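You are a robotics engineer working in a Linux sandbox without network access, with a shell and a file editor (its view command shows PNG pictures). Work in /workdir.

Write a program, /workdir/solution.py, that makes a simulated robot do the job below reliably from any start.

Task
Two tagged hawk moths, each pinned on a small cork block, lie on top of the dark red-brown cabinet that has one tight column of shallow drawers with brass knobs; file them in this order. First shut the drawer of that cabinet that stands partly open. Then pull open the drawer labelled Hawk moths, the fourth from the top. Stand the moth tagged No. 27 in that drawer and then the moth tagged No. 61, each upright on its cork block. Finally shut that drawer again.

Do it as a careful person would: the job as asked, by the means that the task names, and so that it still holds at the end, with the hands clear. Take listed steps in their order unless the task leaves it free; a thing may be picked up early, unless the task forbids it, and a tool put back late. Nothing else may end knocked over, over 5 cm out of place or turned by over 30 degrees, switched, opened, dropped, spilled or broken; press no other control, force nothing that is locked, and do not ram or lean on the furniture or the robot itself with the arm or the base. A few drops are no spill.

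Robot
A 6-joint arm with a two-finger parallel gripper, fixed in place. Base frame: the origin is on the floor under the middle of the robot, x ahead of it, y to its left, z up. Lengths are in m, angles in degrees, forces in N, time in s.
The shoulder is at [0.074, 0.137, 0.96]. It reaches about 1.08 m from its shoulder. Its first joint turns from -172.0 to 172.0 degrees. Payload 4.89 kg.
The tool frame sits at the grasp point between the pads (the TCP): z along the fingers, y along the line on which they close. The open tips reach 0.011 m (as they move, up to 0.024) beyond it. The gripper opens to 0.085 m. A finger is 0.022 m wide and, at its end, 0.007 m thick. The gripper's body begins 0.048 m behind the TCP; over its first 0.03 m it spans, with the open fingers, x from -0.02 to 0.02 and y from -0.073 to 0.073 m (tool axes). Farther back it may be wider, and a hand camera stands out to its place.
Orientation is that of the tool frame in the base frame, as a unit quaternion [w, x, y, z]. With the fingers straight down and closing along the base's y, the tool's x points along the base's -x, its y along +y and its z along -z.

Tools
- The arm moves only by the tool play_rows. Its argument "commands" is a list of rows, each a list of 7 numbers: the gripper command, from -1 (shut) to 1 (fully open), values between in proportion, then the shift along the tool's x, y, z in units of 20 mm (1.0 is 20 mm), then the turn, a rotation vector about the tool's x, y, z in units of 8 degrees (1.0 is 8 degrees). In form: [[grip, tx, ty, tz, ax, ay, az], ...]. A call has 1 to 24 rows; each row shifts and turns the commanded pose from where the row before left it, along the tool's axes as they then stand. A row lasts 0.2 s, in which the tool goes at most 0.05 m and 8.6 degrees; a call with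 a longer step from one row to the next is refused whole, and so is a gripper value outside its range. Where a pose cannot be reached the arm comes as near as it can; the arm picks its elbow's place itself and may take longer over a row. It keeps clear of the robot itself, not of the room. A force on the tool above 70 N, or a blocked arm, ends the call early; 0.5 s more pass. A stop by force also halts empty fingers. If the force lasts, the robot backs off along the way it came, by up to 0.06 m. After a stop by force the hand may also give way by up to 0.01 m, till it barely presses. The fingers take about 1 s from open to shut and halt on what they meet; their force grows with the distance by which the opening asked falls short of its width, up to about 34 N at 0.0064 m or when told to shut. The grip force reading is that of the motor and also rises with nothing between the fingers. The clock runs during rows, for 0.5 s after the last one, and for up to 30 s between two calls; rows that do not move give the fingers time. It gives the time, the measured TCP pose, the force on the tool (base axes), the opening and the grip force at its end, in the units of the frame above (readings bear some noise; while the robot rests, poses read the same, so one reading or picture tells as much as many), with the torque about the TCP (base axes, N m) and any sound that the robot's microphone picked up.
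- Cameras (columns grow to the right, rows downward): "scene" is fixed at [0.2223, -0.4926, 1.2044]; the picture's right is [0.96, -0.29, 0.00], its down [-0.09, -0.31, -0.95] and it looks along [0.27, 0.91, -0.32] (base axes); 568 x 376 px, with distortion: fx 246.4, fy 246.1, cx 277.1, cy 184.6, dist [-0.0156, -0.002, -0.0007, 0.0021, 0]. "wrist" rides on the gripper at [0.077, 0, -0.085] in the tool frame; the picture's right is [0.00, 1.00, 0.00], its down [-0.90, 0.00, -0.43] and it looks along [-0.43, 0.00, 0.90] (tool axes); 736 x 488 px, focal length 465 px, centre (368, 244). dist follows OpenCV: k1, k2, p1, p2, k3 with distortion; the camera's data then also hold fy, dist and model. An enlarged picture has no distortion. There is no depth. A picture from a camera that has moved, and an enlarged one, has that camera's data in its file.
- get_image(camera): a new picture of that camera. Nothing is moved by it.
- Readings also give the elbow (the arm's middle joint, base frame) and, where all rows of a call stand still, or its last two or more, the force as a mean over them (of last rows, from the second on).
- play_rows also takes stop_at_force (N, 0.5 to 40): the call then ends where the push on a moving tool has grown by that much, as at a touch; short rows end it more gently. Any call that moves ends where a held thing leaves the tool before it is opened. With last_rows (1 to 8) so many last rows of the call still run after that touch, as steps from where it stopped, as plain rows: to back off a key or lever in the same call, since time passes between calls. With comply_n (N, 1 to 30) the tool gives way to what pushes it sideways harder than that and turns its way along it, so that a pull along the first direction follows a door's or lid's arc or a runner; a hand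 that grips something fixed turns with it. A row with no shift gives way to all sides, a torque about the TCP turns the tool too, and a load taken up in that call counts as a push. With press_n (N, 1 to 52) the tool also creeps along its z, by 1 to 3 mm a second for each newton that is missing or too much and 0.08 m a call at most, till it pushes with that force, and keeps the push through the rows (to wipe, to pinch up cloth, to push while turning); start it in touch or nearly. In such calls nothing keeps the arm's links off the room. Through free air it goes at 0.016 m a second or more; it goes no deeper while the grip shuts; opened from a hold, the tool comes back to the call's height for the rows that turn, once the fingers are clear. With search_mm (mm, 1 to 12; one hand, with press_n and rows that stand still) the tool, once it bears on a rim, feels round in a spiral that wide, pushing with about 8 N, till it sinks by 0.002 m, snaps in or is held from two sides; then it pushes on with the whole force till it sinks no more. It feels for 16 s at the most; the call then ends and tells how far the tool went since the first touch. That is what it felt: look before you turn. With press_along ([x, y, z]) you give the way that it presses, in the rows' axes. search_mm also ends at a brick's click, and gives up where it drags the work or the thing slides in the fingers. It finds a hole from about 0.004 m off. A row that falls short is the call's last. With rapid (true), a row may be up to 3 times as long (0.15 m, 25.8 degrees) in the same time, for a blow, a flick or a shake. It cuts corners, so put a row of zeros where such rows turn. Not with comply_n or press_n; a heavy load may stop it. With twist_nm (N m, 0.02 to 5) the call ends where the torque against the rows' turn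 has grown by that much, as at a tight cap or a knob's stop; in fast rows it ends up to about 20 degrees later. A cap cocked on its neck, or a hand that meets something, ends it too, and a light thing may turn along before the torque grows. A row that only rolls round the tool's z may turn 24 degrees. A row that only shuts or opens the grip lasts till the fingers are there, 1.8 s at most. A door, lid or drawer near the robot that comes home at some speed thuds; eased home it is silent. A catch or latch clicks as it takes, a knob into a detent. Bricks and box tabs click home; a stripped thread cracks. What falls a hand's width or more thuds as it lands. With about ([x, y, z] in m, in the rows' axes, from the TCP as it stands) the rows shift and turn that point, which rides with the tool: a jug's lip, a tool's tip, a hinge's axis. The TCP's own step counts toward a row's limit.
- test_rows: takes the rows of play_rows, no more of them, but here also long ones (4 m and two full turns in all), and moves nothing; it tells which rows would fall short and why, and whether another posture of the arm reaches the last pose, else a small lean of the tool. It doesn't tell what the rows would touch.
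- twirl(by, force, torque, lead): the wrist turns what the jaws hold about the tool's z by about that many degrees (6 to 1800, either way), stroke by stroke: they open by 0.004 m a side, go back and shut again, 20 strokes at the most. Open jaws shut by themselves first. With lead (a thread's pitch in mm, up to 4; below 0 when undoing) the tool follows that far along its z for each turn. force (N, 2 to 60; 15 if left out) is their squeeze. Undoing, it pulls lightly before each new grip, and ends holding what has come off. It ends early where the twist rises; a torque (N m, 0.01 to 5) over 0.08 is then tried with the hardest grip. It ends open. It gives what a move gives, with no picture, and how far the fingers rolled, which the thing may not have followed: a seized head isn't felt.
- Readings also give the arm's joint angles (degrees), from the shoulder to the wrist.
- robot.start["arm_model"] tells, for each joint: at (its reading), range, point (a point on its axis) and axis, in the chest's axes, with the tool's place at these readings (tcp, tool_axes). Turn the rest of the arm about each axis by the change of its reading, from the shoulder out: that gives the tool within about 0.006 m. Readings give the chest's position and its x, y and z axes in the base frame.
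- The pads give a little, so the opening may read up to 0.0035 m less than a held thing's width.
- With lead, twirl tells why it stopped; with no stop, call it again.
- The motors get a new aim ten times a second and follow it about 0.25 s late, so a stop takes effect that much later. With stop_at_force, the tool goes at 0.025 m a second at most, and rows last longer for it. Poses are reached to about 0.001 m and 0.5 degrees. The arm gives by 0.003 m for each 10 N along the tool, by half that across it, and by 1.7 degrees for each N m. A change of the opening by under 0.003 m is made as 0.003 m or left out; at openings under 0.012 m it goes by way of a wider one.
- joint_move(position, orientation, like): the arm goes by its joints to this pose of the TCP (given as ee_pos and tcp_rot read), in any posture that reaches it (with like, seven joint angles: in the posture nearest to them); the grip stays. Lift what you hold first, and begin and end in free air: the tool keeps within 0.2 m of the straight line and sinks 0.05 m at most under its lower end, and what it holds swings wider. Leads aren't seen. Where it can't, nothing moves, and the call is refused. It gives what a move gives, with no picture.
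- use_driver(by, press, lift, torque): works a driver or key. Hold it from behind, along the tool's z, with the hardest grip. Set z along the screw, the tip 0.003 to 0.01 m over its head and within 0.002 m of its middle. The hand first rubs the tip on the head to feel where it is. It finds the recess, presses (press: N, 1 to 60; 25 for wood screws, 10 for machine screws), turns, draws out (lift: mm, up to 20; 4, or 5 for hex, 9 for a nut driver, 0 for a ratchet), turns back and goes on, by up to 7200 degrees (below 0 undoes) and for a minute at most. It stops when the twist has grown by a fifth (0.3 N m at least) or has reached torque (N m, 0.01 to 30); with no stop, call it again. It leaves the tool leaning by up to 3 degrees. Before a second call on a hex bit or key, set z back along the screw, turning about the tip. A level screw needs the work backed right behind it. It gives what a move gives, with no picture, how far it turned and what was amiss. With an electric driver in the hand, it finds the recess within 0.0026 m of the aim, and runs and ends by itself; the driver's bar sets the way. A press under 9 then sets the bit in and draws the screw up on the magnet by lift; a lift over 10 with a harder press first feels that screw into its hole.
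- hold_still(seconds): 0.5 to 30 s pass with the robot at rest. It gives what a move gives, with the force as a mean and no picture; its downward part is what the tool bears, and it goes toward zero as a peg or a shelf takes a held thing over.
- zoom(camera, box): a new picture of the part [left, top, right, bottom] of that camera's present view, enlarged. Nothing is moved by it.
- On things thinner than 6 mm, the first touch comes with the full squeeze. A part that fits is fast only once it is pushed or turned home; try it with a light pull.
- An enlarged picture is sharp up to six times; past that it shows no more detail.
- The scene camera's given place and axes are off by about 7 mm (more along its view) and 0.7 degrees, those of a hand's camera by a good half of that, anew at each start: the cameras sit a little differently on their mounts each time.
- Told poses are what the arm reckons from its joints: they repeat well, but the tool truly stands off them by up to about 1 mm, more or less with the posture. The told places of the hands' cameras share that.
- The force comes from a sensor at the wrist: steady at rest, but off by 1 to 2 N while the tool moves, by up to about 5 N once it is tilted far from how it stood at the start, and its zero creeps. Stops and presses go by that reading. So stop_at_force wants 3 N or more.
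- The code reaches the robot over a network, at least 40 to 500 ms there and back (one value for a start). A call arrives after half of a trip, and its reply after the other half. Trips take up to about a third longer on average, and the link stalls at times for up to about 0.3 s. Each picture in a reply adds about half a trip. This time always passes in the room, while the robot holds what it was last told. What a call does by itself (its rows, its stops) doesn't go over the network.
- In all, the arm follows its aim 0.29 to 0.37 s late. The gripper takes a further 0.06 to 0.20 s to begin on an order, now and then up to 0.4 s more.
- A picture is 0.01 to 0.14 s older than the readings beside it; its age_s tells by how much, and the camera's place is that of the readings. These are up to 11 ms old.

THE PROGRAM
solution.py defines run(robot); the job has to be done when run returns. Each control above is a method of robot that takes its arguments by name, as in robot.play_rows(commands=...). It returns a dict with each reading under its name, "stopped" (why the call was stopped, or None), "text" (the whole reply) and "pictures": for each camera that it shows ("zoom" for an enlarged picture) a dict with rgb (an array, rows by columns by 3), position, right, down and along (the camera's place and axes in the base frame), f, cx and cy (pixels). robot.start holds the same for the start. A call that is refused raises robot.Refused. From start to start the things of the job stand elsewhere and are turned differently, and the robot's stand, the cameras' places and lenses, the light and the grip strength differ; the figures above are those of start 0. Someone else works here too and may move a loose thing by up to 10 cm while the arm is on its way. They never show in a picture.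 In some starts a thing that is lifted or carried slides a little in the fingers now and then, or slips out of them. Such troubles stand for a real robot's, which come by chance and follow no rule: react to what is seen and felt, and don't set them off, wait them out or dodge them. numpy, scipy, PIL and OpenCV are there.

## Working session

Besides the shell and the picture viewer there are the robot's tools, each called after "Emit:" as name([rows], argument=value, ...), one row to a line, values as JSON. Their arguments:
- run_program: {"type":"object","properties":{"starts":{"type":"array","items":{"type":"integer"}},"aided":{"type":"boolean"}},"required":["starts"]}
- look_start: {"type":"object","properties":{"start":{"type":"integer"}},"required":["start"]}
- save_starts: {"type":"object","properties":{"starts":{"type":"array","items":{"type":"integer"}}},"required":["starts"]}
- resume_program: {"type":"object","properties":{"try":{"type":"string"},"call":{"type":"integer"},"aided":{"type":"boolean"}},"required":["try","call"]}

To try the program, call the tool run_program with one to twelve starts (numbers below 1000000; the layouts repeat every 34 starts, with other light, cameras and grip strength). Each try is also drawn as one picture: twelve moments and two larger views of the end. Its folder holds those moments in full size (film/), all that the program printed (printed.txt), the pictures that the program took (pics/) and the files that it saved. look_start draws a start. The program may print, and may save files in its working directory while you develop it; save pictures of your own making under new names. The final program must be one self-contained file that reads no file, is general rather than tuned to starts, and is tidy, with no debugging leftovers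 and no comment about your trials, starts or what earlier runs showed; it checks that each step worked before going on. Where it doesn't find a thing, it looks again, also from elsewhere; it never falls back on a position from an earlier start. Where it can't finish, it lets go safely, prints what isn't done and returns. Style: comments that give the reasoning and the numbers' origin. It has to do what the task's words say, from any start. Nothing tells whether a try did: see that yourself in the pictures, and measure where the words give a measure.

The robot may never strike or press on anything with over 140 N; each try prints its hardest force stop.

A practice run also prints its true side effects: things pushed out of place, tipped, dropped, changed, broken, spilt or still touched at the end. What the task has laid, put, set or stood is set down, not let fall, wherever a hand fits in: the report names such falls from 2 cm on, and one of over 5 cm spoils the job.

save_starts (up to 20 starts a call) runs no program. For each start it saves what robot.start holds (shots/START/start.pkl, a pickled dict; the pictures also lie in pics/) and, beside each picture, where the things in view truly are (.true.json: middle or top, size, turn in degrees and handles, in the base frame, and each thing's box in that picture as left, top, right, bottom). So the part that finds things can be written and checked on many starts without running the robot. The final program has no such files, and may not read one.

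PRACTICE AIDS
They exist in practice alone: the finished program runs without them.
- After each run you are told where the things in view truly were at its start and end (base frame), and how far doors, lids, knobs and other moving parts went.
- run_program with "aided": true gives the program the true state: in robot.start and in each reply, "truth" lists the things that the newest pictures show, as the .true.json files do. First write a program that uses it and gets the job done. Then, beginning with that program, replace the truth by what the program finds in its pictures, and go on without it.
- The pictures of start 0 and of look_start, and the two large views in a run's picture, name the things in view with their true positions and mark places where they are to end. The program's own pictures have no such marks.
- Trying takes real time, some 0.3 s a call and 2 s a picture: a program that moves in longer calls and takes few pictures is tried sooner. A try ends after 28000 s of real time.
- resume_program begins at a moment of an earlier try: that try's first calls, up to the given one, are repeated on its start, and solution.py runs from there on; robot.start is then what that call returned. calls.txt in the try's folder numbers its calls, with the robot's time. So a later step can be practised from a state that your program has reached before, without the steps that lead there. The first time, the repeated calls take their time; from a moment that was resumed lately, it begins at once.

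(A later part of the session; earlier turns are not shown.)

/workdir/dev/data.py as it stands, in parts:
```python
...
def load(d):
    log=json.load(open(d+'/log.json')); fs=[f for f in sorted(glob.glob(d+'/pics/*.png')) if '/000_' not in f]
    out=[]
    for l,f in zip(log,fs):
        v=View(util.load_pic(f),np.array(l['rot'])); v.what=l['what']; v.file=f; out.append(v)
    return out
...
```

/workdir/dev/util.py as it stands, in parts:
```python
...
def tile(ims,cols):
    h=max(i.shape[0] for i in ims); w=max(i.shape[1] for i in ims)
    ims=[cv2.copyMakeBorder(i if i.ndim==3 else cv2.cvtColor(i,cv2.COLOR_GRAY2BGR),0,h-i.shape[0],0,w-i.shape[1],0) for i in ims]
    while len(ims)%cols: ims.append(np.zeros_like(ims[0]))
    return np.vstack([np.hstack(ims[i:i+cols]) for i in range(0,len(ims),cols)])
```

View /workdir/dev/t.png

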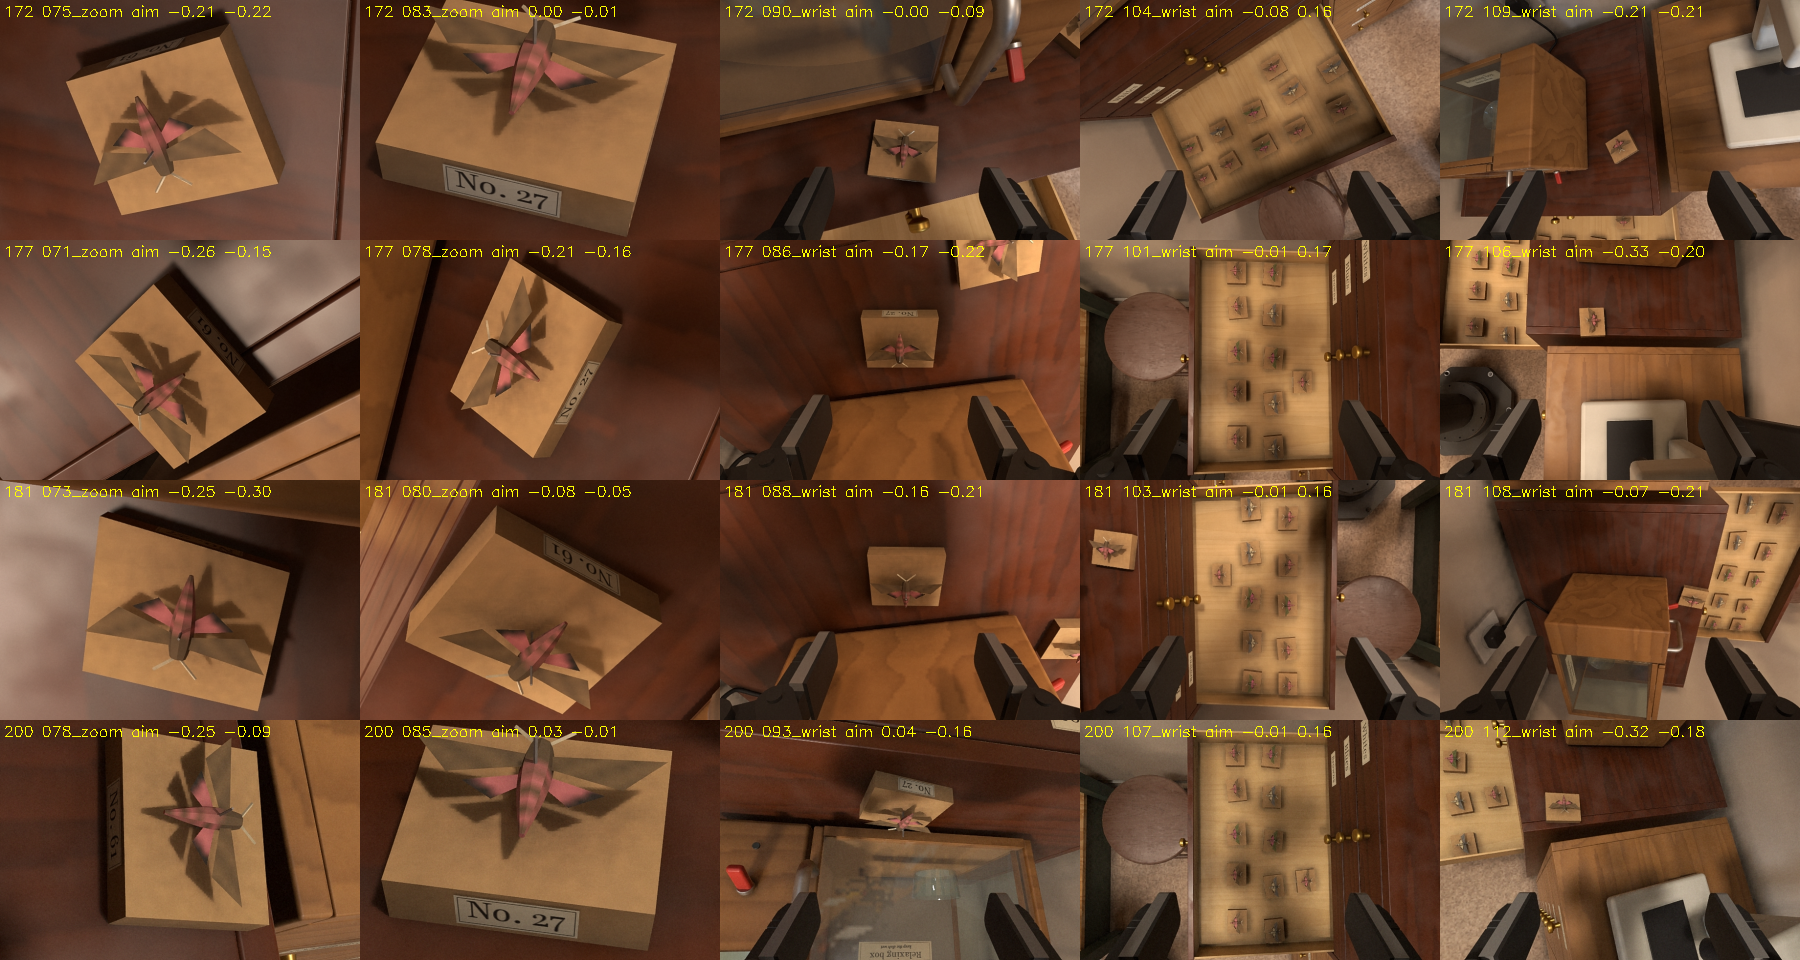

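Emit:
run_program(starts=[182,183,184,185,186,187,188,190,199,202,203])

```text
start 182: the program ran to its end; ended at 231 s after 113 calls; force stops 0; side effects: none; picture: runs/021_start182/film.png
truly, at the start (base frame, m): browns drawer middle [0.53, -0.535, 0.691], slid to 0.12 (shut 0.0, open 0.346); hawk moths drawer middle [0.53, -0.655, 0.625], slid to 0.0 (shut 0.0, open 0.346); pinned hawk moth middle [0.359, -0.65, 0.9], turned -95.0 degrees; pinned hawk moth middle [0.35, -0.524, 0.9], turned -66.0 degrees
truly, at the end (base frame, m): browns drawer middle [0.53, -0.655, 0.691], slid to -0.0 (shut 0.0, open 0.346); hawk moths drawer middle [0.53, -0.655, 0.625], slid to -0.0 (shut 0.0, open 0.346); pinned hawk moth middle [0.472, -0.768, 0.626], turned -180.0 degrees; relaxing chamber door middle [0.585, -0.574, 0.982], turned to 0.0 degrees (shut 0.0, open 110.0); whites drawer middle [0.53, -0.655, 0.823], slid to 0.0 (shut 0.0, open 0.346); blues drawer middle [0.53, -0.655, 0.757], slid to 0.0 (shut 0.0, open 0.346); relaxing chamber middle [0.55, -0.677, 0.978], turned 180.0 degrees; glass water dish middle [0.645, -0.724, 0.922], turned 180.0 degrees; coppers drawer middle [0.53, -0.655, 0.559], slid to 0.0 (shut 0.0, open 0.346)
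truly, parts that move: browns drawer slides from 0 (shut) to 346 (open) mm: 120 at the start, -0 to 120 on the way, -0 at the end; hawk moths drawer slides from 0 (shut) to 346 (open) mm: 0 at the start, 0 to 333.7 on the way, -0 at the end; relaxing chamber switch turns from 0 (shut) to 50 (open) degrees: -0 at the start, -0 to -0 on the way, -0 at the end; relaxing chamber door turns from 0 (shut) to 110 (open) degrees: 0 at the start, 0 to 0 on the way, 0 at the end; whites drawer slides from 0 (shut) to 346 (open) mm: 0 at the start, 0 to 0 on the way, 0 at the end; blues drawer slides from 0 (shut) to 346 (open) mm: 0 at the start, 0 to 0 on the way, 0 at the end; coppers drawer slides from 0 (shut) to 346 (open) mm: 0 at the start, 0 to 0 on the way, 0 at the end; ground beetles drawer slides from 0 (shut) to 346 (open) mm: 0 at the start, 0 to 0 on the way, 0 at the end
Both moths are filed and the drawers are shut.

start 183: the program ran to its end; ended at 292 s after 127 calls; force stops 0; side effects: none; picture: runs/021_start183/film.png
truly, at the start (base frame, m): browns drawer middle [0.38, -0.585, 0.691], slid to 0.12 (shut 0.0, open 0.346); pinned hawk moth middle [0.206, -0.707, 0.9], turned -99.0 degrees; pinned hawk moth middle [0.167, -0.81, 0.9], turned -18.0 degrees; screen microscope middle [-0.12, -0.734, 1.053], turned 180.0 degrees; specimen jar middle [0.033, -0.895, 1.448], turned -175.0 degrees; specimen jar middle [0.142, -0.898, 1.453], turned 178.0 degrees
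truly, at the end (base frame, m): browns drawer middle [0.38, -0.705, 0.691], slid to -0.0 (shut 0.0, open 0.346); hawk moths drawer middle [0.38, -0.705, 0.625], slid to -0.0 (shut 0.0, open 0.346); pinned hawk moth middle [0.318, -0.804, 0.626], turned -62.0 degrees; whites drawer middle [0.38, -0.705, 0.823], slid to 0.0 (shut 0.0, open 0.346); blues drawer middle [0.38, -0.705, 0.757], slid to 0.0 (shut 0.0, open 0.346); relaxing chamber middle [0.4, -0.727, 0.978], turned 180.0 degrees; coppers drawer middle [0.38, -0.705, 0.559], slid to 0.0 (shut 0.0, open 0.346)
truly, parts that move: browns drawer slides from 0 (shut) to 346 (open) mm: 120 at the start, -0 to 120 on the way, -0 at the end; relaxing chamber door turns from 0 (shut) to 110 (open) degrees: 0 at the start, 0 to 0 on the way, 0 at the end; whites drawer slides from 0 (shut) to 346 (open) mm: 0 at the start, 0 to 0 on the way, 0 at the end; blues drawer slides from 0 (shut) to 346 (open) mm: 0 at the start, 0 to 0 on the way, 0 at the end; coppers drawer slides from 0 (shut) to 346 (open) mm: 0 at the start, 0 to 0 on the way, 0 at the end; ground beetles drawer slides from 0 (shut) to 346 (open) mm: 0 at the start, 0 to 0 on the way, 0 at the end; leaf beetles drawer slides from 0 (shut) to 346 (open) mm: 0 at the start, 0 to 0 on the way, 0 at the end; hawk moths drawer slides from 0 (shut) to 346 (open) mm: 0 at the start, 0 to 333.3 on the way, -0 at the end
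No. 27: the moth is not where it was; looking again.
Both moths are filed and the drawers are shut.

start 184: the program ran to its end; ended at 245 s after 119 calls; force stops 0; side effects: none; picture: runs/021_start184/film.png
truly, at the start (base frame, m): browns drawer middle [0.48, -0.585, 0.691], slid to 0.12 (shut 0.0, open 0.346); hawk moths drawer middle [0.48, -0.705, 0.625], slid to 0.0 (shut 0.0, open 0.346); pinned hawk moth middle [0.492, -0.57, 0.9], turned -167.0 degrees; pinned hawk moth middle [0.282, -0.855, 0.9], turned 115.0 degrees; screen microscope middle [-0.02, -0.734, 1.053], turned -180.0 degrees
truly, at the end (base frame, m): browns drawer middle [0.48, -0.705, 0.691], slid to -0.0 (shut 0.0, open 0.346); hawk moths drawer middle [0.48, -0.705, 0.625], slid to -0.0 (shut 0.0, open 0.346); pinned hawk moth middle [0.419, -0.804, 0.626], turned -180.0 degrees; relaxing chamber door middle [0.535, -0.624, 0.982], turned to 0.0 degrees (shut 0.0, open 110.0); whites drawer middle [0.48, -0.705, 0.823], slid to 0.0 (shut 0.0, open 0.346); blues drawer middle [0.48, -0.705, 0.757], slid to 0.0 (shut 0.0, open 0.346); relaxing chamber middle [0.5, -0.727, 0.978], turned -180.0 degrees; glass water dish middle [0.595, -0.774, 0.922], turned 180.0 degrees; coppers drawer middle [0.48, -0.705, 0.559], slid to 0.0 (shut 0.0, open 0.346)
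truly, parts that move: browns drawer slides from 0 (shut) to 346 (open) mm: 120 at the start, -0 to 120 on the way, -0 at the end; hawk moths drawer slides from 0 (shut) to 346 (open) mm: 0 at the start, 0 to 332.3 on the way, -0 at the end; relaxing chamber switch turns from 0 (shut) to 50 (open) degrees: -0 at the start, -0 to -0 on the way, -0 at the end; relaxing chamber door turns from 0 (shut) to 110 (open) degrees: 0 at the start, 0 to 0 on the way, 0 at the end; whites drawer slides from 0 (shut) to 346 (open) mm: 0 at the start, 0 to 0 on the way, 0 at the end; blues drawer slides from 0 (shut) to 346 (open) mm: 0 at the start, 0 to 0 on the way, 0 at the end; coppers drawer slides from 0 (shut) to 346 (open) mm: 0 at the start, 0 to 0 on the way, 0 at the end; ground beetles drawer slides from 0 (shut) to 346 (open) mm: 0 at the start, 0 to 0 on the way, 0 at the end
Both moths are filed and the drawers are shut.

start 185: the program ran to its end; ended at 299 s after 116 calls; force stops 0; side effects: none; picture: runs/021_start185/film.png
truly, at the start (base frame, m): browns drawer middle [0.73, -0.785, 0.691], slid to 0.12 (shut 0.0, open 0.346); hawk moths drawer middle [0.73, -0.905, 0.625], slid to 0.0 (shut 0.0, open 0.346); pinned hawk moth middle [0.503, -0.935, 0.9], turned 31.0 degrees; pinned hawk moth middle [0.551, -0.782, 0.9], turned 46.0 degrees; cordless feather dryer switch middle [0.574, 0.12, 1.011], turned to -0.0 degrees (shut 0.0, open 50.0); cordless feather dryer middle [0.574, 0.144, 0.91], turned -180.0 degrees; cotton wadding middle [0.635, 0.135, 0.839]; winding crank middle [0.705, 0.18, 0.879], turned to 0.0 degrees (shut 0.0, open 360.0); cotton wadding middle [0.668, 0.163, 0.838]; little bird middle [0.814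, 0.221, 0.953], turned to 0.0 degrees (shut 0.0, open 360.0); pheasant feather middle [0.547, 0.241, 0.822], turned -32.0 degrees; clockwork singing bird middle [0.814, 0.22, 0.959], turned -90.0 degrees; leg wire middle [0.842, 0.099, 0.822], turned 0.0 degrees; leg wire middle [0.83, 0.121, 0.822], turned 0.0 degrees; leg wire middle [0.854, 0.077, 0.822], turned 0.0 degrees; clockwork singing bird catch middle [0.715, 0.255, 0.844], turned to -0.0 degrees (shut 0.0, open 50.0)
truly, at the end (base frame, m): browns drawer middle [0.73, -0.905, 0.691], slid to -0.0 (shut 0.0, open 0.346); hawk moths drawer middle [0.73, -0.905, 0.625], slid to -0.0 (shut 0.0, open 0.346); pinned hawk moth middle [0.671, -0.997, 0.626], turned 59.0 degrees; relaxing chamber door middle [0.785, -0.824, 0.982], turned to 0.0 degrees (shut 0.0, open 110.0); blues drawer middle [0.73, -0.905, 0.757], slid to 0.0 (shut 0.0, open 0.346); whites drawer middle [0.73, -0.905, 0.823], slid to 0.0 (shut 0.0, open 0.346); coppers drawer middle [0.73, -0.905, 0.559], slid to 0.0 (shut 0.0, open 0.346); relaxing chamber middle [0.75, -0.927, 0.978], turned -180.0 degrees; glass water dish middle [0.845, -0.974, 0.922], turned 180.0 degrees
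truly, parts that move: browns drawer slides from 0 (shut) to 346 (open) mm: 120 at the start, -0 to 120 on the way, -0 at the end; hawk moths drawer slides from 0 (shut) to 346 (open) mm: 0 at the start, 0 to 332.5 on the way, -0 at the end; cordless feather dryer switch turns from 0 (shut) to 50 (open) degrees: -0 at the start, -0 to -0 on the way, -0 at the end; winding crank turns from 0 (shut) to 360 (open) degrees: 0 at the start, 0 to 0 on the way, 0 at the end; little bird turns from 0 (shut) to 360 (open) degrees: 0 at the start, 0 to 0 on the way, 0 at the end; clockwork singing bird catch turns from 0 (shut) to 50 (open) degrees: -0 at the start, -0 to -0 on the way, -0 at the end; relaxing chamber door turns from 0 (shut) to 110 (open) degrees: 0 at the start, 0 to 0 on the way, 0 at the end; relaxing chamber switch turns from 0 (shut) to 50 (open) degrees: -0 at the start, -0 to -0 on the way, -0 at the end
No. 61: the moth is not where it was; looking again.
Both moths are filed and the drawers are shut.

start 186: the program ran to its end; ended at 275 s after 117 calls; force stops 0; side effects: none; picture: runs/021_start186/film.png
truly, at the start (base frame, m): browns drawer middle [0.63, -0.635, 0.691], slid to 0.12 (shut 0.0, open 0.346); hawk moths drawer middle [0.63, -0.755, 0.625], slid to 0.0 (shut 0.0, open 0.346); pinned hawk moth middle [0.374, -0.618, 0.9], turned 164.0 degrees; pinned hawk moth middle [0.377, -0.815, 0.9], turned 22.0 degrees; screen microscope middle [0.13, -0.784, 1.053], turned 180.0 degrees
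truly, at the end (base frame, m): browns drawer middle [0.63, -0.755, 0.691], slid to -0.0 (shut 0.0, open 0.346); hawk moths drawer middle [0.63, -0.755, 0.625], slid to -0.0 (shut 0.0, open 0.346); pinned hawk moth middle [0.45, -0.851, 0.626], turned 151.0 degrees; relaxing chamber switch middle [0.54, -0.656, 0.947], turned to -0.0 degrees (shut 0.0, open 50.0); relaxing chamber door middle [0.685, -0.674, 0.982], turned to 0.0 degrees (shut 0.0, open 110.0); whites drawer middle [0.63, -0.755, 0.823], slid to 0.0 (shut 0.0, open 0.346); blues drawer middle [0.63, -0.755, 0.757], slid to 0.0 (shut 0.0, open 0.346); coppers drawer middle [0.63, -0.755, 0.559], slid to 0.0 (shut 0.0, open 0.346); relaxing chamber middle [0.65, -0.777, 0.978], turned 180.0 degrees; glass water dish middle [0.745, -0.824, 0.922], turned 180.0 degrees
truly, parts that move: browns drawer slides from 0 (shut) to 346 (open) mm: 120 at the start, -0 to 120 on the way, -0 at the end; hawk moths drawer slides from 0 (shut) to 346 (open) mm: 0 at the start, 0 to 330 on the way, -0 at the end; relaxing chamber switch turns from 0 (shut) to 50 (open) degrees: -0 at the start, -0 to -0 on the way, -0 at the end; relaxing chamber door turns from 0 (shut) to 110 (open) degrees: 0 at the start, 0 to 0 on the way, 0 at the end; whites drawer slides from 0 (shut) to 346 (open) mm: 0 at the start, 0 to 0 on the way, 0 at the end; blues drawer slides from 0 (shut) to 346 (open) mm: 0 at the start, 0 to 0 on the way, 0 at the end; leaf beetles drawer slides from 0 (shut) to 346 (open) mm: 0 at the start, 0 to 0 on the way, 0 at the end; coppers drawer slides from 0 (shut) to 346 (open) mm: 0 at the start, 0 to 0 on the way, 0 at the end
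Both moths are filed and the drawers are shut.

start 187: the program ran to its end; ended at 249 s after 120 calls; force stops 0; side effects: none; picture: runs/021_start187/film.png
truly, at the start (base frame, m): browns drawer middle [0.43, -0.535, 0.691], slid to 0.12 (shut 0.0, open 0.346); hawk moths drawer middle [0.43, -0.655, 0.625], slid to 0.0 (shut 0.0, open 0.346); pinned hawk moth middle [0.209, -0.521, 0.9], turned 149.0 degrees; pinned hawk moth middle [0.175, -0.802, 0.9], turned 22.0 degrees; relaxing chamber switch middle [0.34, -0.556, 0.947], turned to -0.0 degrees (shut 0.0, open 50.0); relaxing chamber door middle [0.485, -0.574, 0.982], turned to 0.0 degrees (shut 0.0, open 110.0); relaxing chamber middle [0.45, -0.677, 0.978], turned -180.0 degrees; whites drawer middle [0.43, -0.655, 0.823], slid to 0.0 (shut 0.0, open 0.346); glass water dish middle [0.545, -0.724, 0.922], turned 180.0 degrees; pinned butterfly middle [0.367, -0.466, 0.692], turned -173.0 degrees
truly, at the end (base frame, m): browns drawer middle [0.43, -0.655, 0.691], slid to -0.0 (shut 0.0, open 0.346); hawk moths drawer middle [0.43, -0.655, 0.625], slid to -0.0 (shut 0.0, open 0.346); pinned hawk moth middle [0.609, -0.755, 0.626], turned 31.0 degrees; relaxing chamber door middle [0.485, -0.574, 0.982], turned to 0.0 degrees (shut 0.0, open 110.0); whites drawer middle [0.43, -0.655, 0.823], slid to 0.0 (shut 0.0, open 0.346); blues drawer middle [0.43, -0.655, 0.757], slid to 0.0 (shut 0.0, open 0.346); relaxing chamber middle [0.45, -0.677, 0.978], turned -180.0 degrees; glass water dish middle [0.545, -0.724, 0.922], turned 180.0 degrees; coppers drawer middle [0.43, -0.655, 0.559], slid to 0.0 (shut 0.0, open 0.346)
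truly, parts that move: browns drawer slides from 0 (shut) to 346 (open) mm: 120 at the start, -0 to 120 on the way, -0 at the end; hawk moths drawer slides from 0 (shut) to 346 (open) mm: 0 at the start, 0 to 333 on the way, -0 at the end; relaxing chamber switch turns from 0 (shut) to 50 (open) degrees: -0 at the start, -0 to -0 on the way, -0 at the end; relaxing chamber door turns from 0 (shut) to 110 (open) degrees: 0 at the start, 0 to 0 on the way, 0 at the end; whites drawer slides from 0 (shut) to 346 (open) mm: 0 at the start, 0 to 0 on the way, 0 at the end; blues drawer slides from 0 (shut) to 346 (open) mm: 0 at the start, 0 to 0 on the way, 0 at the end; coppers drawer slides from 0 (shut) to 346 (open) mm: 0 at the start, 0 to 0 on the way, 0 at the end; ground beetles drawer slides from 0 (shut) to 346 (open) mm: 0 at the start, 0 to 0 on the way, 0 at the end
Both moths are filed and the drawers are shut.

start 188: the program ran to its end; ended at 286 s after 125 calls; force stops 0; side effects: none; picture: runs/021_start188/film.png
truly, at the start (base frame, m): browns drawer middle [0.73, -0.735, 0.691], slid to 0.12 (shut 0.0, open 0.346); pinned hawk moth middle [0.538, -0.773, 0.9], turned -99.0 degrees; pinned hawk moth middle [0.722, -0.711, 0.9], turned 70.0 degrees; cordless feather dryer switch middle [0.574, 0.17, 1.011], turned to -0.0 degrees (shut 0.0, open 50.0); cordless feather dryer middle [0.574, 0.193, 0.91], turned 180.0 degrees; cotton wadding middle [0.635, 0.184, 0.839]
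truly, at the end (base frame, m): browns drawer middle [0.73, -0.855, 0.691], slid to -0.0 (shut 0.0, open 0.346); hawk moths drawer middle [0.73, -0.855, 0.625], slid to -0.0 (shut 0.0, open 0.346); pinned hawk moth middle [0.789, -0.965, 0.626], turned 90.0 degrees; relaxing chamber door middle [0.785, -0.774, 0.982], turned to 0.0 degrees (shut 0.0, open 110.0); whites drawer middle [0.73, -0.855, 0.823], slid to 0.0 (shut 0.0, open 0.346); blues drawer middle [0.73, -0.855, 0.757], slid to 0.0 (shut 0.0, open 0.346); relaxing chamber middle [0.75, -0.877, 0.978], turned 180.0 degrees; glass water dish middle [0.845, -0.924, 0.922], turned 180.0 degrees; coppers drawer middle [0.73, -0.855, 0.559], slid to 0.0 (shut 0.0, open 0.346)
truly, parts that move: browns drawer slides from 0 (shut) to 346 (open) mm: 120 at the start, -0 to 120 on the way, -0 at the end; cordless feather dryer switch turns from 0 (shut) to 50 (open) degrees: -0 at the start, -0 to -0 on the way, -0 at the end; hawk moths drawer slides from 0 (shut) to 346 (open) mm: 0 at the start, 0 to 332.8 on the way, -0 at the end; relaxing chamber switch turns from 0 (shut) to 50 (open) degrees: -0 at the start, -0 to -0 on the way, -0 at the end; relaxing chamber door turns from 0 (shut) to 110 (open) degrees: 0 at the start, 0 to 0 on the way, 0 at the end; whites drawer slides from 0 (shut) to 346 (open) mm: 0 at the start, 0 to 0 on the way, 0 at the end; blues drawer slides from 0 (shut) to 346 (open) mm: 0 at the start, 0 to 0 on the way, 0 at the end; coppers drawer slides from 0 (shut) to 346 (open) mm: 0 at the start, 0 to 0 on the way, 0 at the end
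Both moths are filed and the drawers are shut.

start 190: the program ran to its end; ended at 242 s after 113 calls; force stops 0; side effects: none; picture: runs/021_start190/film.png
truly, at the start (base frame, m): browns drawer middle [0.58, -0.585, 0.691], slid to 0.12 (shut 0.0, open 0.346); hawk moths drawer middle [0.58, -0.705, 0.625], slid to 0.0 (shut 0.0, open 0.346); pinned hawk moth middle [0.363, -0.732, 0.9], turned -136.0 degrees; pinned hawk moth middle [0.399, -0.826, 0.9], turned -126.0 degrees; relaxing chamber switch middle [0.49, -0.606, 0.947], turned to -0.0 degrees (shut 0.0, open 50.0)
truly, at the end (base frame, m): browns drawer middle [0.58, -0.705, 0.691], slid to -0.0 (shut 0.0, open 0.346); hawk moths drawer middle [0.58, -0.705, 0.625], slid to -0.0 (shut 0.0, open 0.346); pinned hawk moth middle [0.664, -0.579, 0.626], turned -180.0 degrees; pinned hawk moth middle [0.518, -0.803, 0.626], turned -180.0 degrees; relaxing chamber door middle [0.635, -0.624, 0.982], turned to 0.0 degrees (shut 0.0, open 110.0); whites drawer middle [0.58, -0.705, 0.823], slid to 0.0 (shut 0.0, open 0.346); blues drawer middle [0.58, -0.705, 0.757], slid to 0.0 (shut 0.0, open 0.346); relaxing chamber middle [0.6, -0.727, 0.978], turned 180.0 degrees; glass water dish middle [0.695, -0.774, 0.922], turned 180.0 degrees; coppers drawer middle [0.58, -0.705, 0.559], slid to 0.0 (shut 0.0, open 0.346)
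truly, parts that move: browns drawer slides from 0 (shut) to 346 (open) mm: 120 at the start, -0 to 120 on the way, -0 at the end; hawk moths drawer slides from 0 (shut) to 346 (open) mm: 0 at the start, 0 to 332.7 on the way, -0 at the end; relaxing chamber switch turns from 0 (shut) to 50 (open) degrees: -0 at the start, -0 to -0 on the way, -0 at the end; relaxing chamber door turns from 0 (shut) to 110 (open) degrees: 0 at the start, 0 to 0 on the way, 0 at the end; whites drawer slides from 0 (shut) to 346 (open) mm: 0 at the start, 0 to 0 on the way, 0 at the end; blues drawer slides from 0 (shut) to 346 (open) mm: 0 at the start, 0 to 0 on the way, 0 at the end; coppers drawer slides from 0 (shut) to 346 (open) mm: 0 at the start, 0 to 0 on the way, 0 at the end; ground beetles drawer slides from 0 (shut) to 346 (open) mm: 0 at the start, 0 to 0 on the way, 0 at the end
Both moths are filed and the drawers are shut.

start 199: the program ran to its end; ended at 250 s after 120 calls; force stops 0; side effects: none; picture: runs/021_start199/film.png
truly, at the start (base frame, m): browns drawer middle [0.735, 0.73, 0.691], slid to 0.12 (shut 0.0, open 0.346); hawk moths drawer middle [0.855, 0.73, 0.625], slid to 0.0 (shut 0.0, open 0.346); pinned hawk moth middle [0.715, 0.664, 0.9], turned -24.0 degrees; pinned hawk moth middle [0.812, 0.504, 0.9], turned 157.0 degrees; screen microscope lamp middle [0.803, 0.17, 0.93], turned to -0.0 degrees (shut 0.0, open 50.0); specimen slide middle [0.754, 0.05, 0.877], turned -90.0 degrees; screen microscope focus middle [0.904, 0.194, 1.071], turned to 0.0 degrees (shut 0.0, open 180.0); specimen slide middle [0.799, 0.05, 0.877], turned -86.0 degrees; screen microscope middle [0.884, 0.23, 1.053], turned -90.0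 degrees
truly, at the end (base frame, m): browns drawer middle [0.855, 0.73, 0.691], slid to -0.0 (shut 0.0, open 0.346); hawk moths drawer middle [0.855, 0.73, 0.625], slid to -0.0 (shut 0.0, open 0.346); pinned hawk moth middle [0.957, 0.669, 0.626], turned 0.0 degrees; relaxing chamber switch middle [0.756, 0.64, 0.947], turned to -0.0 degrees (shut 0.0, open 50.0); relaxing chamber door middle [0.774, 0.785, 0.982], turned to 0.0 degrees (shut 0.0, open 110.0); whites drawer middle [0.855, 0.73, 0.823], slid to 0.0 (shut 0.0, open 0.346); blues drawer middle [0.855, 0.73, 0.757], slid to 0.0 (shut 0.0, open 0.346); coppers drawer middle [0.855, 0.73, 0.559], slid to 0.0 (shut 0.0, open 0.346); relaxing chamber middle [0.877, 0.75, 0.978], turned -90.0 degrees; glass water dish middle [0.924, 0.845, 0.922], turned -90.0 degrees
truly, parts that move: browns drawer slides from 0 (shut) to 346 (open) mm: 120 at the start, -0 to 120 on the way, -0 at the end; hawk moths drawer slides from 0 (shut) to 346 (open) mm: 0 at the start, 0 to 332 on the way, -0 at the end; screen microscope lamp turns from 0 (shut) to 50 (open) degrees: -0 at the start, -0 to -0 on the way, -0 at the end; screen microscope focus turns from 0 (shut) to 180 (open) degrees: 0 at the start, 0 to 0 on the way, 0 at the end; relaxing chamber door turns from 0 (shut) to 110 (open) degrees: 0 at the start, 0 to 0 on the way, 0 at the end; relaxing chamber switch turns from 0 (shut) to 50 (open) degrees: -0 at the start, -0 to -0 on the way, -0 at the end; whites drawer slides from 0 (shut) to 346 (open) mm: 0 at the start, 0 to 0 on the way, 0 at the end; blues drawer slides from 0 (shut) to 346 (open) mm: 0 at the start, 0 to 0 on the way, 0 at the end
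Both moths are filed and the drawers are shut.

start 202: the program ran to its end; ended at 252 s after 112 calls; force stops 0; side effects: none; picture: runs/021_start202/film.png
truly, at the start (base frame, m): browns drawer middle [0.73, -0.685, 0.691], slid to 0.12 (shut 0.0, open 0.346); hawk moths drawer middle [0.73, -0.805, 0.625], slid to 0.0 (shut 0.0, open 0.346); pinned hawk moth middle [0.53, -0.664, 0.9], turned 180.0 degrees; pinned hawk moth middle [0.543, -0.755, 0.9], turned 113.0 degrees; specimen slide middle [0.05, -0.704, 0.877], turned 180.0 degrees; screen microscope lamp middle [0.17, -0.753, 0.93], turned to -0.0 degrees (shut 0.0, open 50.0); specimen slide middle [0.05, -0.749, 0.877], turned -176.0 degrees; specimen slide middle [0.05, -0.794, 0.877], turned -172.0 degrees; screen microscope middle [0.23, -0.834, 1.053], turned 180.0 degrees; magnifying glass middle [-0.13, -0.734, 0.885], turned -160.0 degrees
truly, at the end (base frame, m): browns drawer middle [0.73, -0.805, 0.691], slid to -0.0 (shut 0.0, open 0.346); hawk moths drawer middle [0.73, -0.805, 0.625], slid to -0.0 (shut 0.0, open 0.346); pinned hawk moth middle [0.65, -0.908, 0.626], turned 90.0 degrees; relaxing chamber door middle [0.785, -0.724, 0.982], turned to 0.0 degrees (shut 0.0, open 110.0); whites drawer middle [0.73, -0.805, 0.823], slid to 0.0 (shut 0.0, open 0.346); blues drawer middle [0.73, -0.805, 0.757], slid to 0.0 (shut 0.0, open 0.346); coppers drawer middle [0.73, -0.805, 0.559], slid to 0.0 (shut 0.0, open 0.346); relaxing chamber middle [0.75, -0.827, 0.978], turned 180.0 degrees; glass water dish middle [0.845, -0.874, 0.922], turned 180.0 degrees
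truly, parts that move: browns drawer slides from 0 (shut) to 346 (open) mm: 120 at the start, -0 to 120 on the way, -0 at the end; hawk moths drawer slides from 0 (shut) to 346 (open) mm: 0 at the start, 0 to 333.1 on the way, -0 at the end; screen microscope lamp turns from 0 (shut) to 50 (open) degrees: -0 at the start, -0 to -0 on the way, -0 at the end; relaxing chamber door turns from 0 (shut) to 110 (open) degrees: 0 at the start, 0 to 0 on the way, 0 at the end; relaxing chamber switch turns from 0 (shut) to 50 (open) degrees: -0 at the start, -0 to -0 on the way, -0 at the end; whites drawer slides from 0 (shut) to 346 (open) mm: 0 at the start, 0 to 0 on the way, 0 at the end; blues drawer slides from 0 (shut) to 346 (open) mm: 0 at the start, 0 to 0 on the way, 0 at the end; coppers drawer slides from 0 (shut) to 346 (open) mm: 0 at the start, 0 to 0 on the way, 0 at the end
Both moths are filed and the drawers are shut.

start 203: the program ran to its end; ended at 261 s after 110 calls; force stops 0; side effects: none; picture: runs/021_start203/film.png
truly, at the start (base frame, m): browns drawer middle [0.48, -0.585, 0.691], slid to 0.12 (shut 0.0, open 0.346); pinned hawk moth middle [0.264, -0.609, 0.9], turned -82.0 degrees; pinned hawk moth middle [0.287, -0.694, 0.9], turned 172.0 degrees; relaxing chamber switch middle [0.39, -0.606, 0.947], turned to -0.0 degrees (shut 0.0, open 50.0); relaxing chamber door middle [0.535, -0.624, 0.982], turned to 0.0 degrees (shut 0.0, open 110.0)
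truly, at the end (base frame, m): browns drawer middle [0.48, -0.705, 0.691], slid to -0.0 (shut 0.0, open 0.346); hawk moths drawer middle [0.48, -0.705, 0.625], slid to -0.0 (shut 0.0, open 0.346); pinned hawk moth middle [0.422, -0.794, 0.626], turned -60.0 degrees; relaxing chamber door middle [0.535, -0.624, 0.982], turned to 0.0 degrees (shut 0.0, open 110.0); pinned butterfly middle [0.513, -0.642, 0.692], turned 180.0 degrees; relaxing chamber switch middle [0.39, -0.606, 0.947], turned to -0.0 degrees (shut 0.0, open 50.0); pinned butterfly middle [0.416, -0.646, 0.692], turned -173.0 degrees; whites drawer middle [0.48, -0.705, 0.823], slid to 0.0 (shut 0.0, open 0.346); blues drawer middle [0.48, -0.705, 0.757], slid to 0.0 (shut 0.0, open 0.346); relaxing chamber middle [0.5, -0.727, 0.978], turned 180.0 degrees; glass water dish middle [0.595, -0.774, 0.922], turned 180.0 degrees; coppers drawer middle [0.48, -0.705, 0.559], slid to 0.0 (shut 0.0, open 0.346)
truly, parts that move: browns drawer slides from 0 (shut) to 346 (open) mm: 120 at the start, -0 to 120 on the way, -0 at the end; relaxing chamber switch turns from 0 (shut) to 50 (open) degrees: -0 at the start, -0 to -0 on the way, -0 at the end; relaxing chamber door turns from 0 (shut) to 110 (open) degrees: 0 at the start, 0 to 0 on the way, 0 at the end; whites drawer slides from 0 (shut) to 346 (open) mm: 0 at the start, 0 to 0 on the way, 0 at the end; blues drawer slides from 0 (shut) to 346 (open) mm: 0 at the start, 0 to 0 on the way, 0 at the end; leaf beetles drawer slides from 0 (shut) to 346 (open) mm: 0 at the start, 0 to 0 on the way, 0 at the end; hawk moths drawer slides from 0 (shut) to 346 (open) mm: 0 at the start, 0 to 332.6 on the way, -0 at the end; coppers drawer slides from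 0 (shut) to 346 (open) mm: 0 at the start, 0 to 0 on the way, 0 at the end
Both moths are filed and the drawers are shut.
```

```bash
cd /workdir/dev; OMP_NUM_THREADS=1 python3 verify.py 021; md5sum ../solution.py
```

```text
7570227972a2c9c478080d575722b890  ../solution.py
```

View /workdir/dev/t.png

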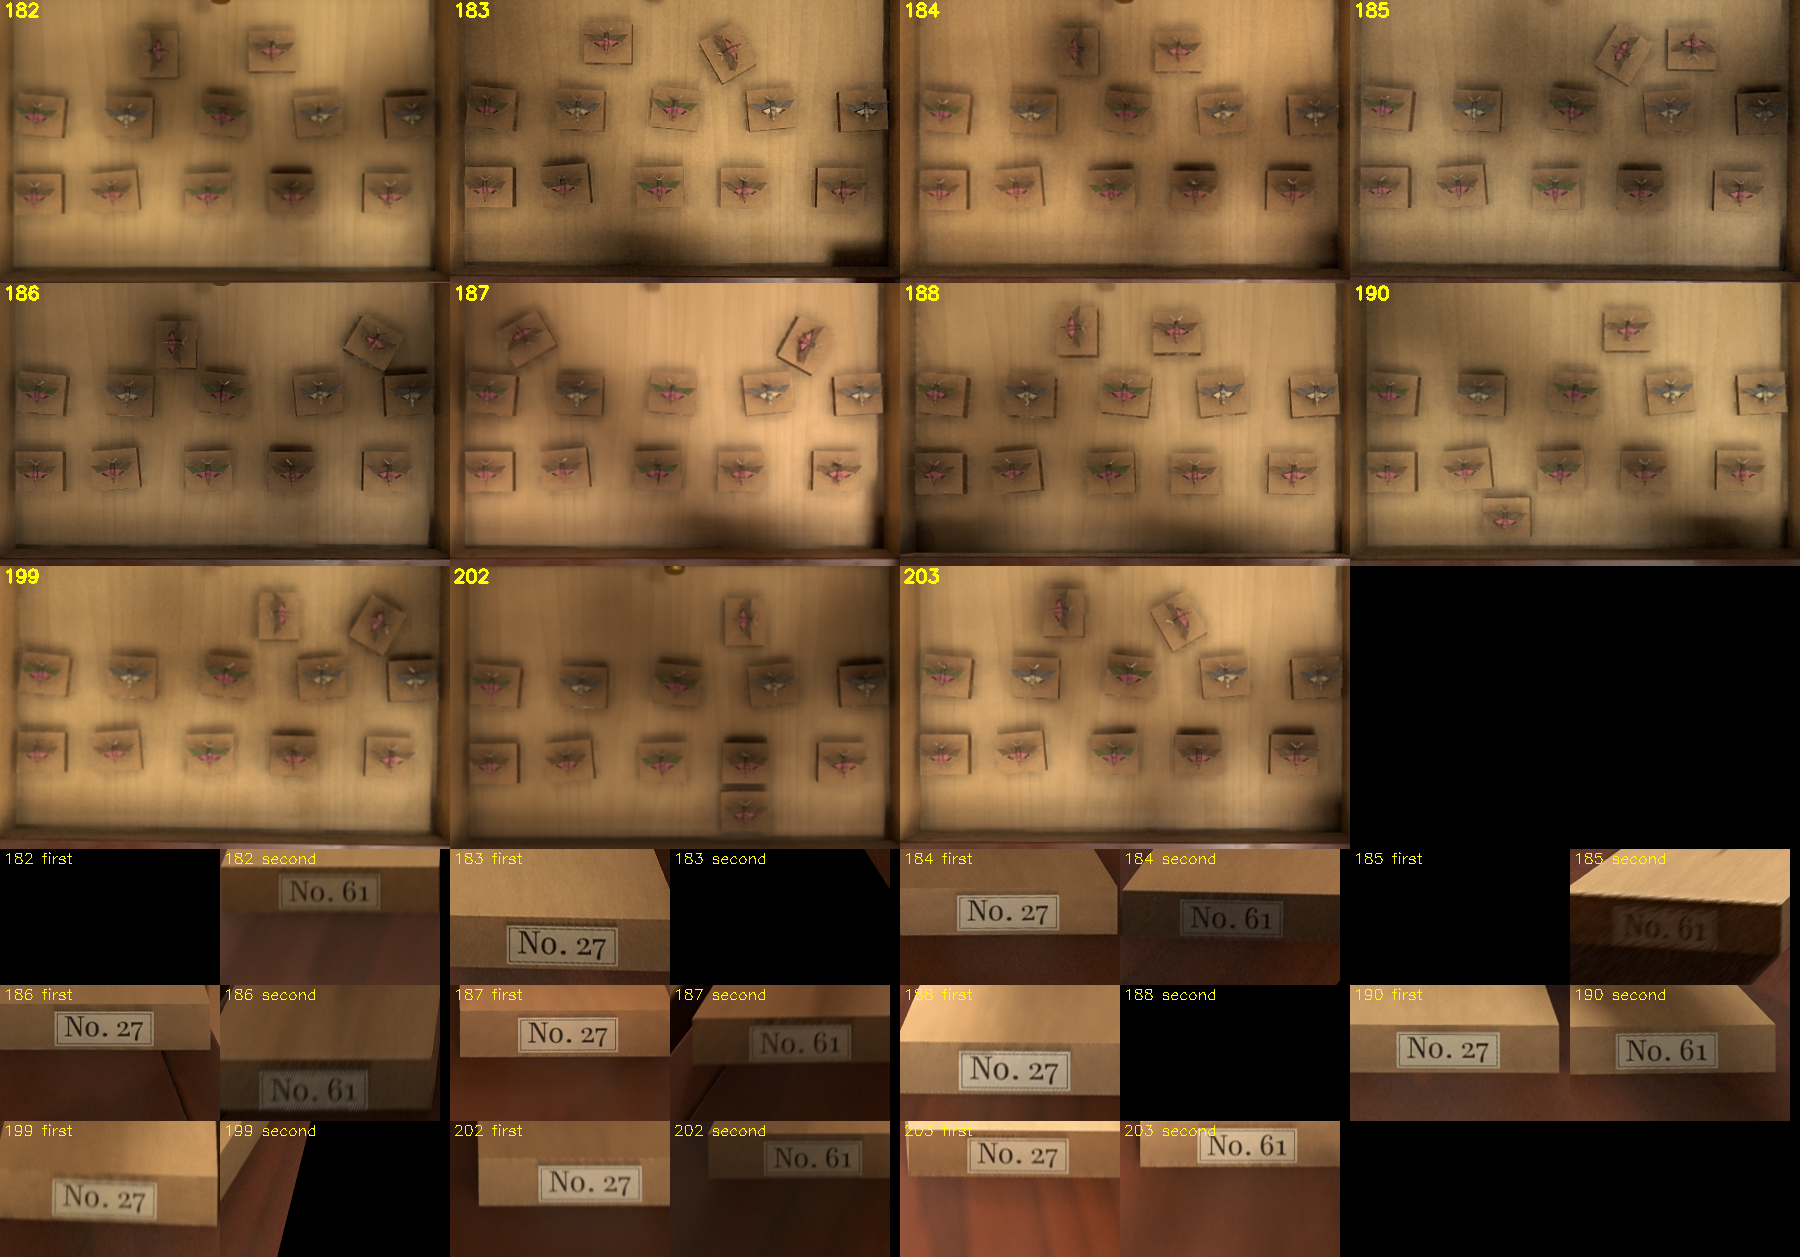

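```bash
cd /workdir/dev; cat > t40.py <<'E'
from data import *
rows=[]
for run,s in (('021',183),('021',185),('020',178)):
    d=f'../runs/{run}_start{s}'
    fs=[f for f in sorted(glob.glob(d+'/pics/*.png')) if '/000_' not in f]
    z=[i for i,f in enumerate(fs) if 'zoom' in f]
    sel=fs[z[0]:-1]
    print(s,len(sel),[f.split('/')[-1] for f in sel])
    row=[]
    for f in sel[:18]:
        im=cv2.resize(cv2.imread(f),(300,200),interpolation=cv2.INTER_AREA)
        cv2.putText(im,'%d %s'%(s,f.split('/')[-1][:-4]),(3,16),0,0.5,(0,255,255)); row.append(im)
    while len(row)%6: row.append(np.zeros_like(row[0]))
    rows+=row
cv2.imwrite('t.png',util.tile(rows,6))
E
OMP_NUM_THREADS=1 python3 t40.py; cd ..; grep -nEi "open\(|imwrite|imread|pickle|np\.load|np\.save|truth|start [0-9]|trial|debug|TODO|earlier run|practice" solution.py; python3 -m pyflakes solution.py 2>&1 | head; sed -n 1,40p solution.py
```

```text
183 11 ['076_zoom.png', '081_wrist.png', '082_zoom.png', '088_wrist.png', '094_wrist.png', '099_wrist.png', '114_wrist.png', '120_wrist.png', '127_wrist.png', '141_wrist.png', '146_wrist.png']
185 9 ['070_zoom.png', '079_wrist.png', '094_wrist.png', '099_wrist.png', '104_wrist.png', '108_wrist.png', '115_wrist.png', '128_wrist.png', '133_wrist.png']
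178 15 ['069_zoom.png', '074_wrist.png', '075_zoom.png', '081_wrist.png', '093_wrist.png', '097_wrist.png', '102_wrist.png', '108_wrist.png', '124_wrist.png', '128_wrist.png', '135_wrist.png', '146_wrist.png', '151_wrist.png', '167_wrist.png', '171_wrist.png']
python3.13: No module named pyflakes
"""File two pinned hawk moths in the fourth drawer of the insect cabinet.

The hand camera finds the cabinet by its column of labels.  From then on all
places are in the cabinet's frame: the origin is on the floor under the shut
knobs, x runs along the front toward the labels, y points out of the front and
z up.  Lengths are in m, forces in N and angles in degrees unless marked.
"""
import itertools
from collections import namedtuple
from functools import partial

import cv2
import numpy as np
from scipy.optimize import least_squares
from scipy.spatial.transform import Rotation

ALONG, OUT, UP = np.eye(3)

# The cabinet, measured in rectified pictures of its front and top.
TOP_Z = 0.888
HALF_WIDTH = 0.28
FRONT_Y, BACK_Y = -0.019, -0.465
DRAWER_Z = 0.839 - 0.066 * np.arange(12)    # middle of each front, from the top
TRAVEL = 0.346                              # how far a drawer can come out
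LABEL_AT = np.array([0.157, -0.0184, 0.0033])   # a label's middle, from its drawer's knob
LABEL_SIZE = (0.077, 0.024)
KNOB_RADIUS = 0.011                         # its head is centred on y = 0
INSIDE_X, INSIDE_Y = 0.256, -0.034          # inner side walls, inner front wall
FLOOR_DROP, RIM_RISE = 0.027, 0.032         # a drawer's floor and rim from DRAWER_Z

# A specimen, measured in enlarged pictures.  Its own x runs from wing tip to wing
# tip, its y toward the head; the tag is on the block's face under the tail.
BLOCK = np.array([0.056, 0.048, 0.012])
WING_Z, PIN_Z = 0.023, 0.034                # above the block's foot

# The job.
HAWK_MOTHS = 3                              # the fourth drawer from the top
TAG_ORDER = ("27", "61")

# The hand camera's place and its right, down and view axes in the tool frame.
```

View /workdir/dev/t.png

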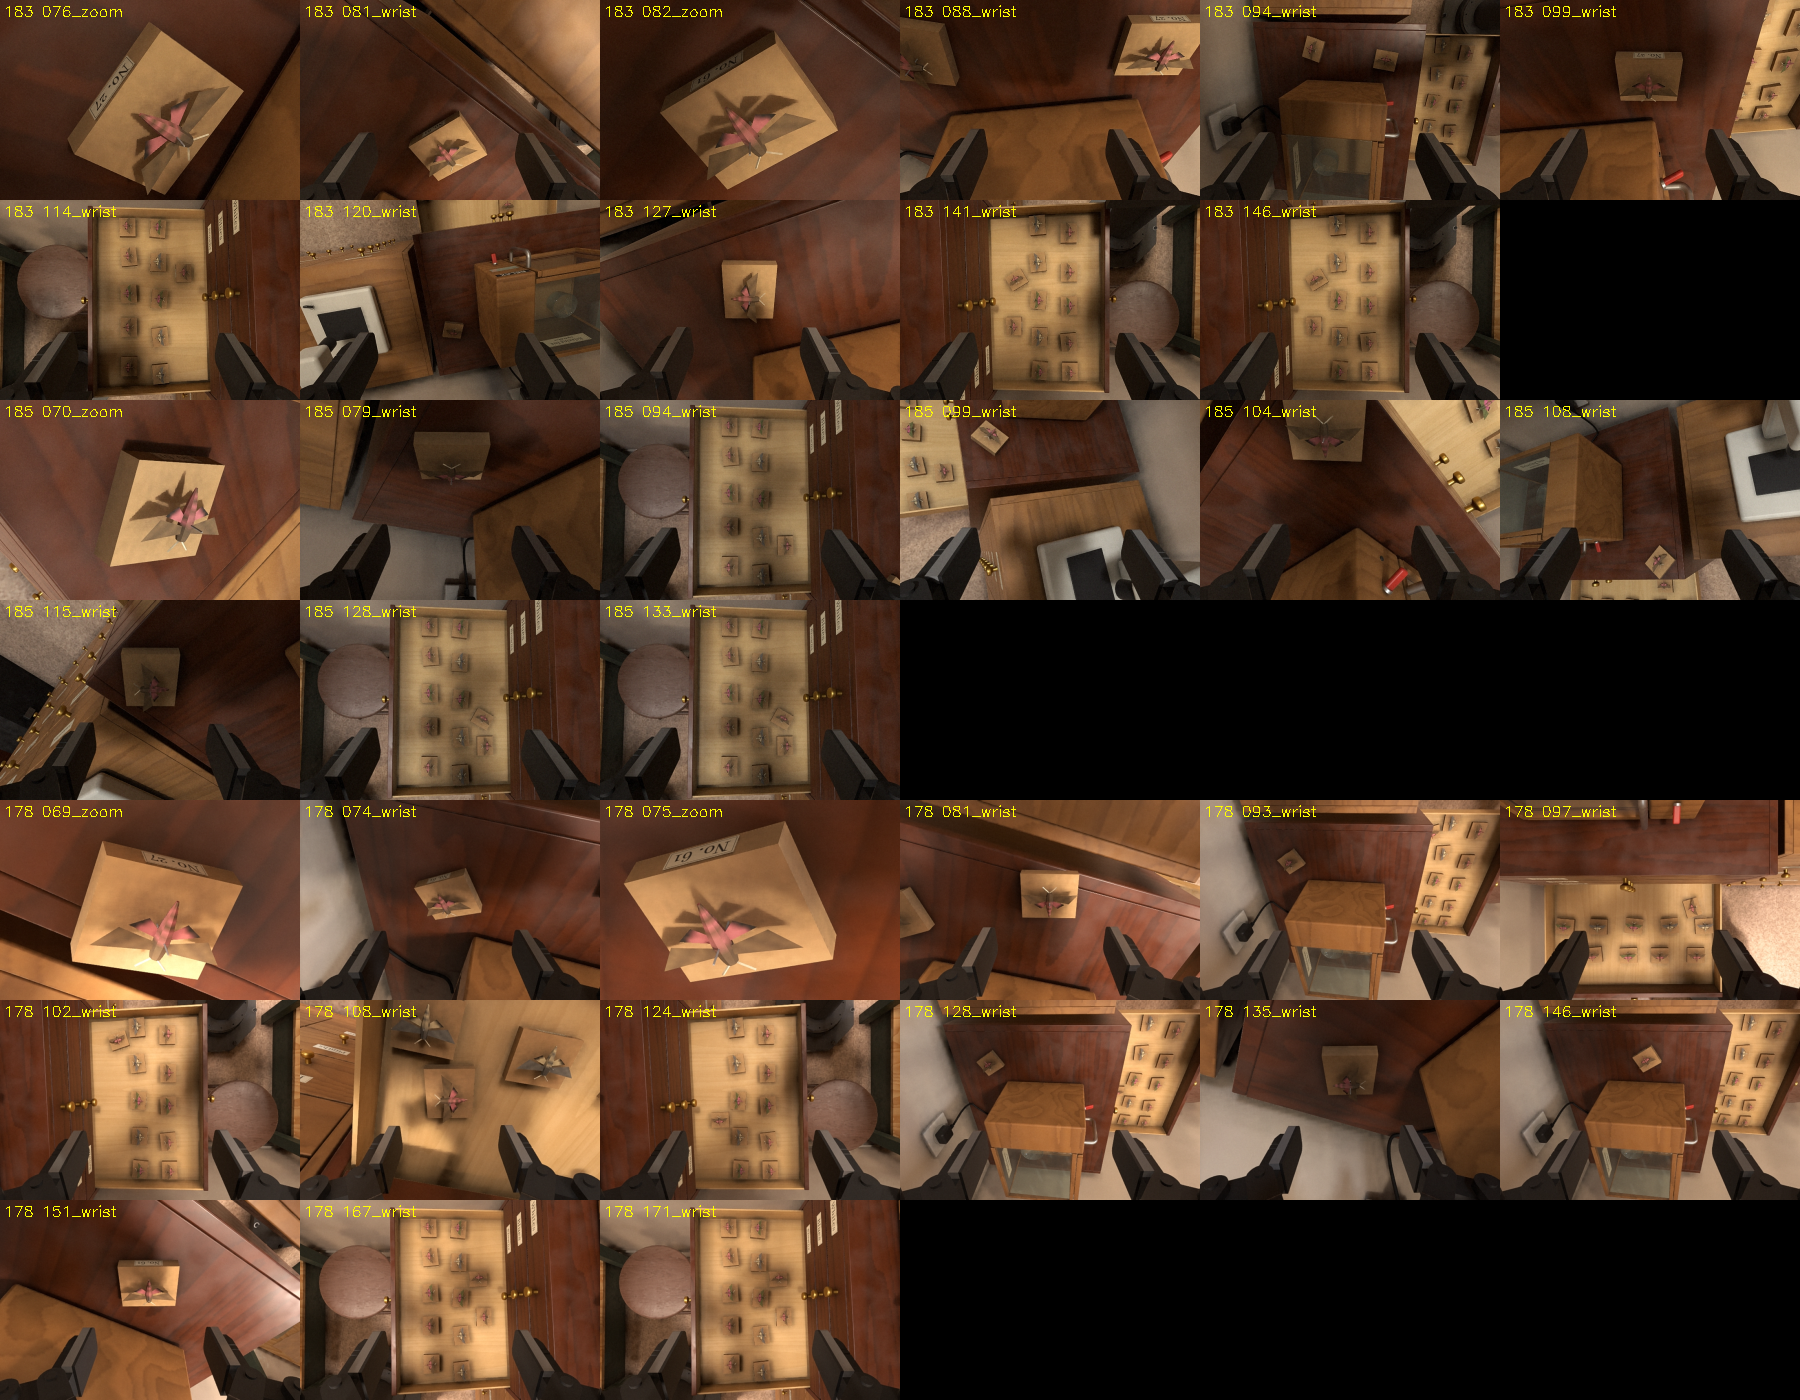

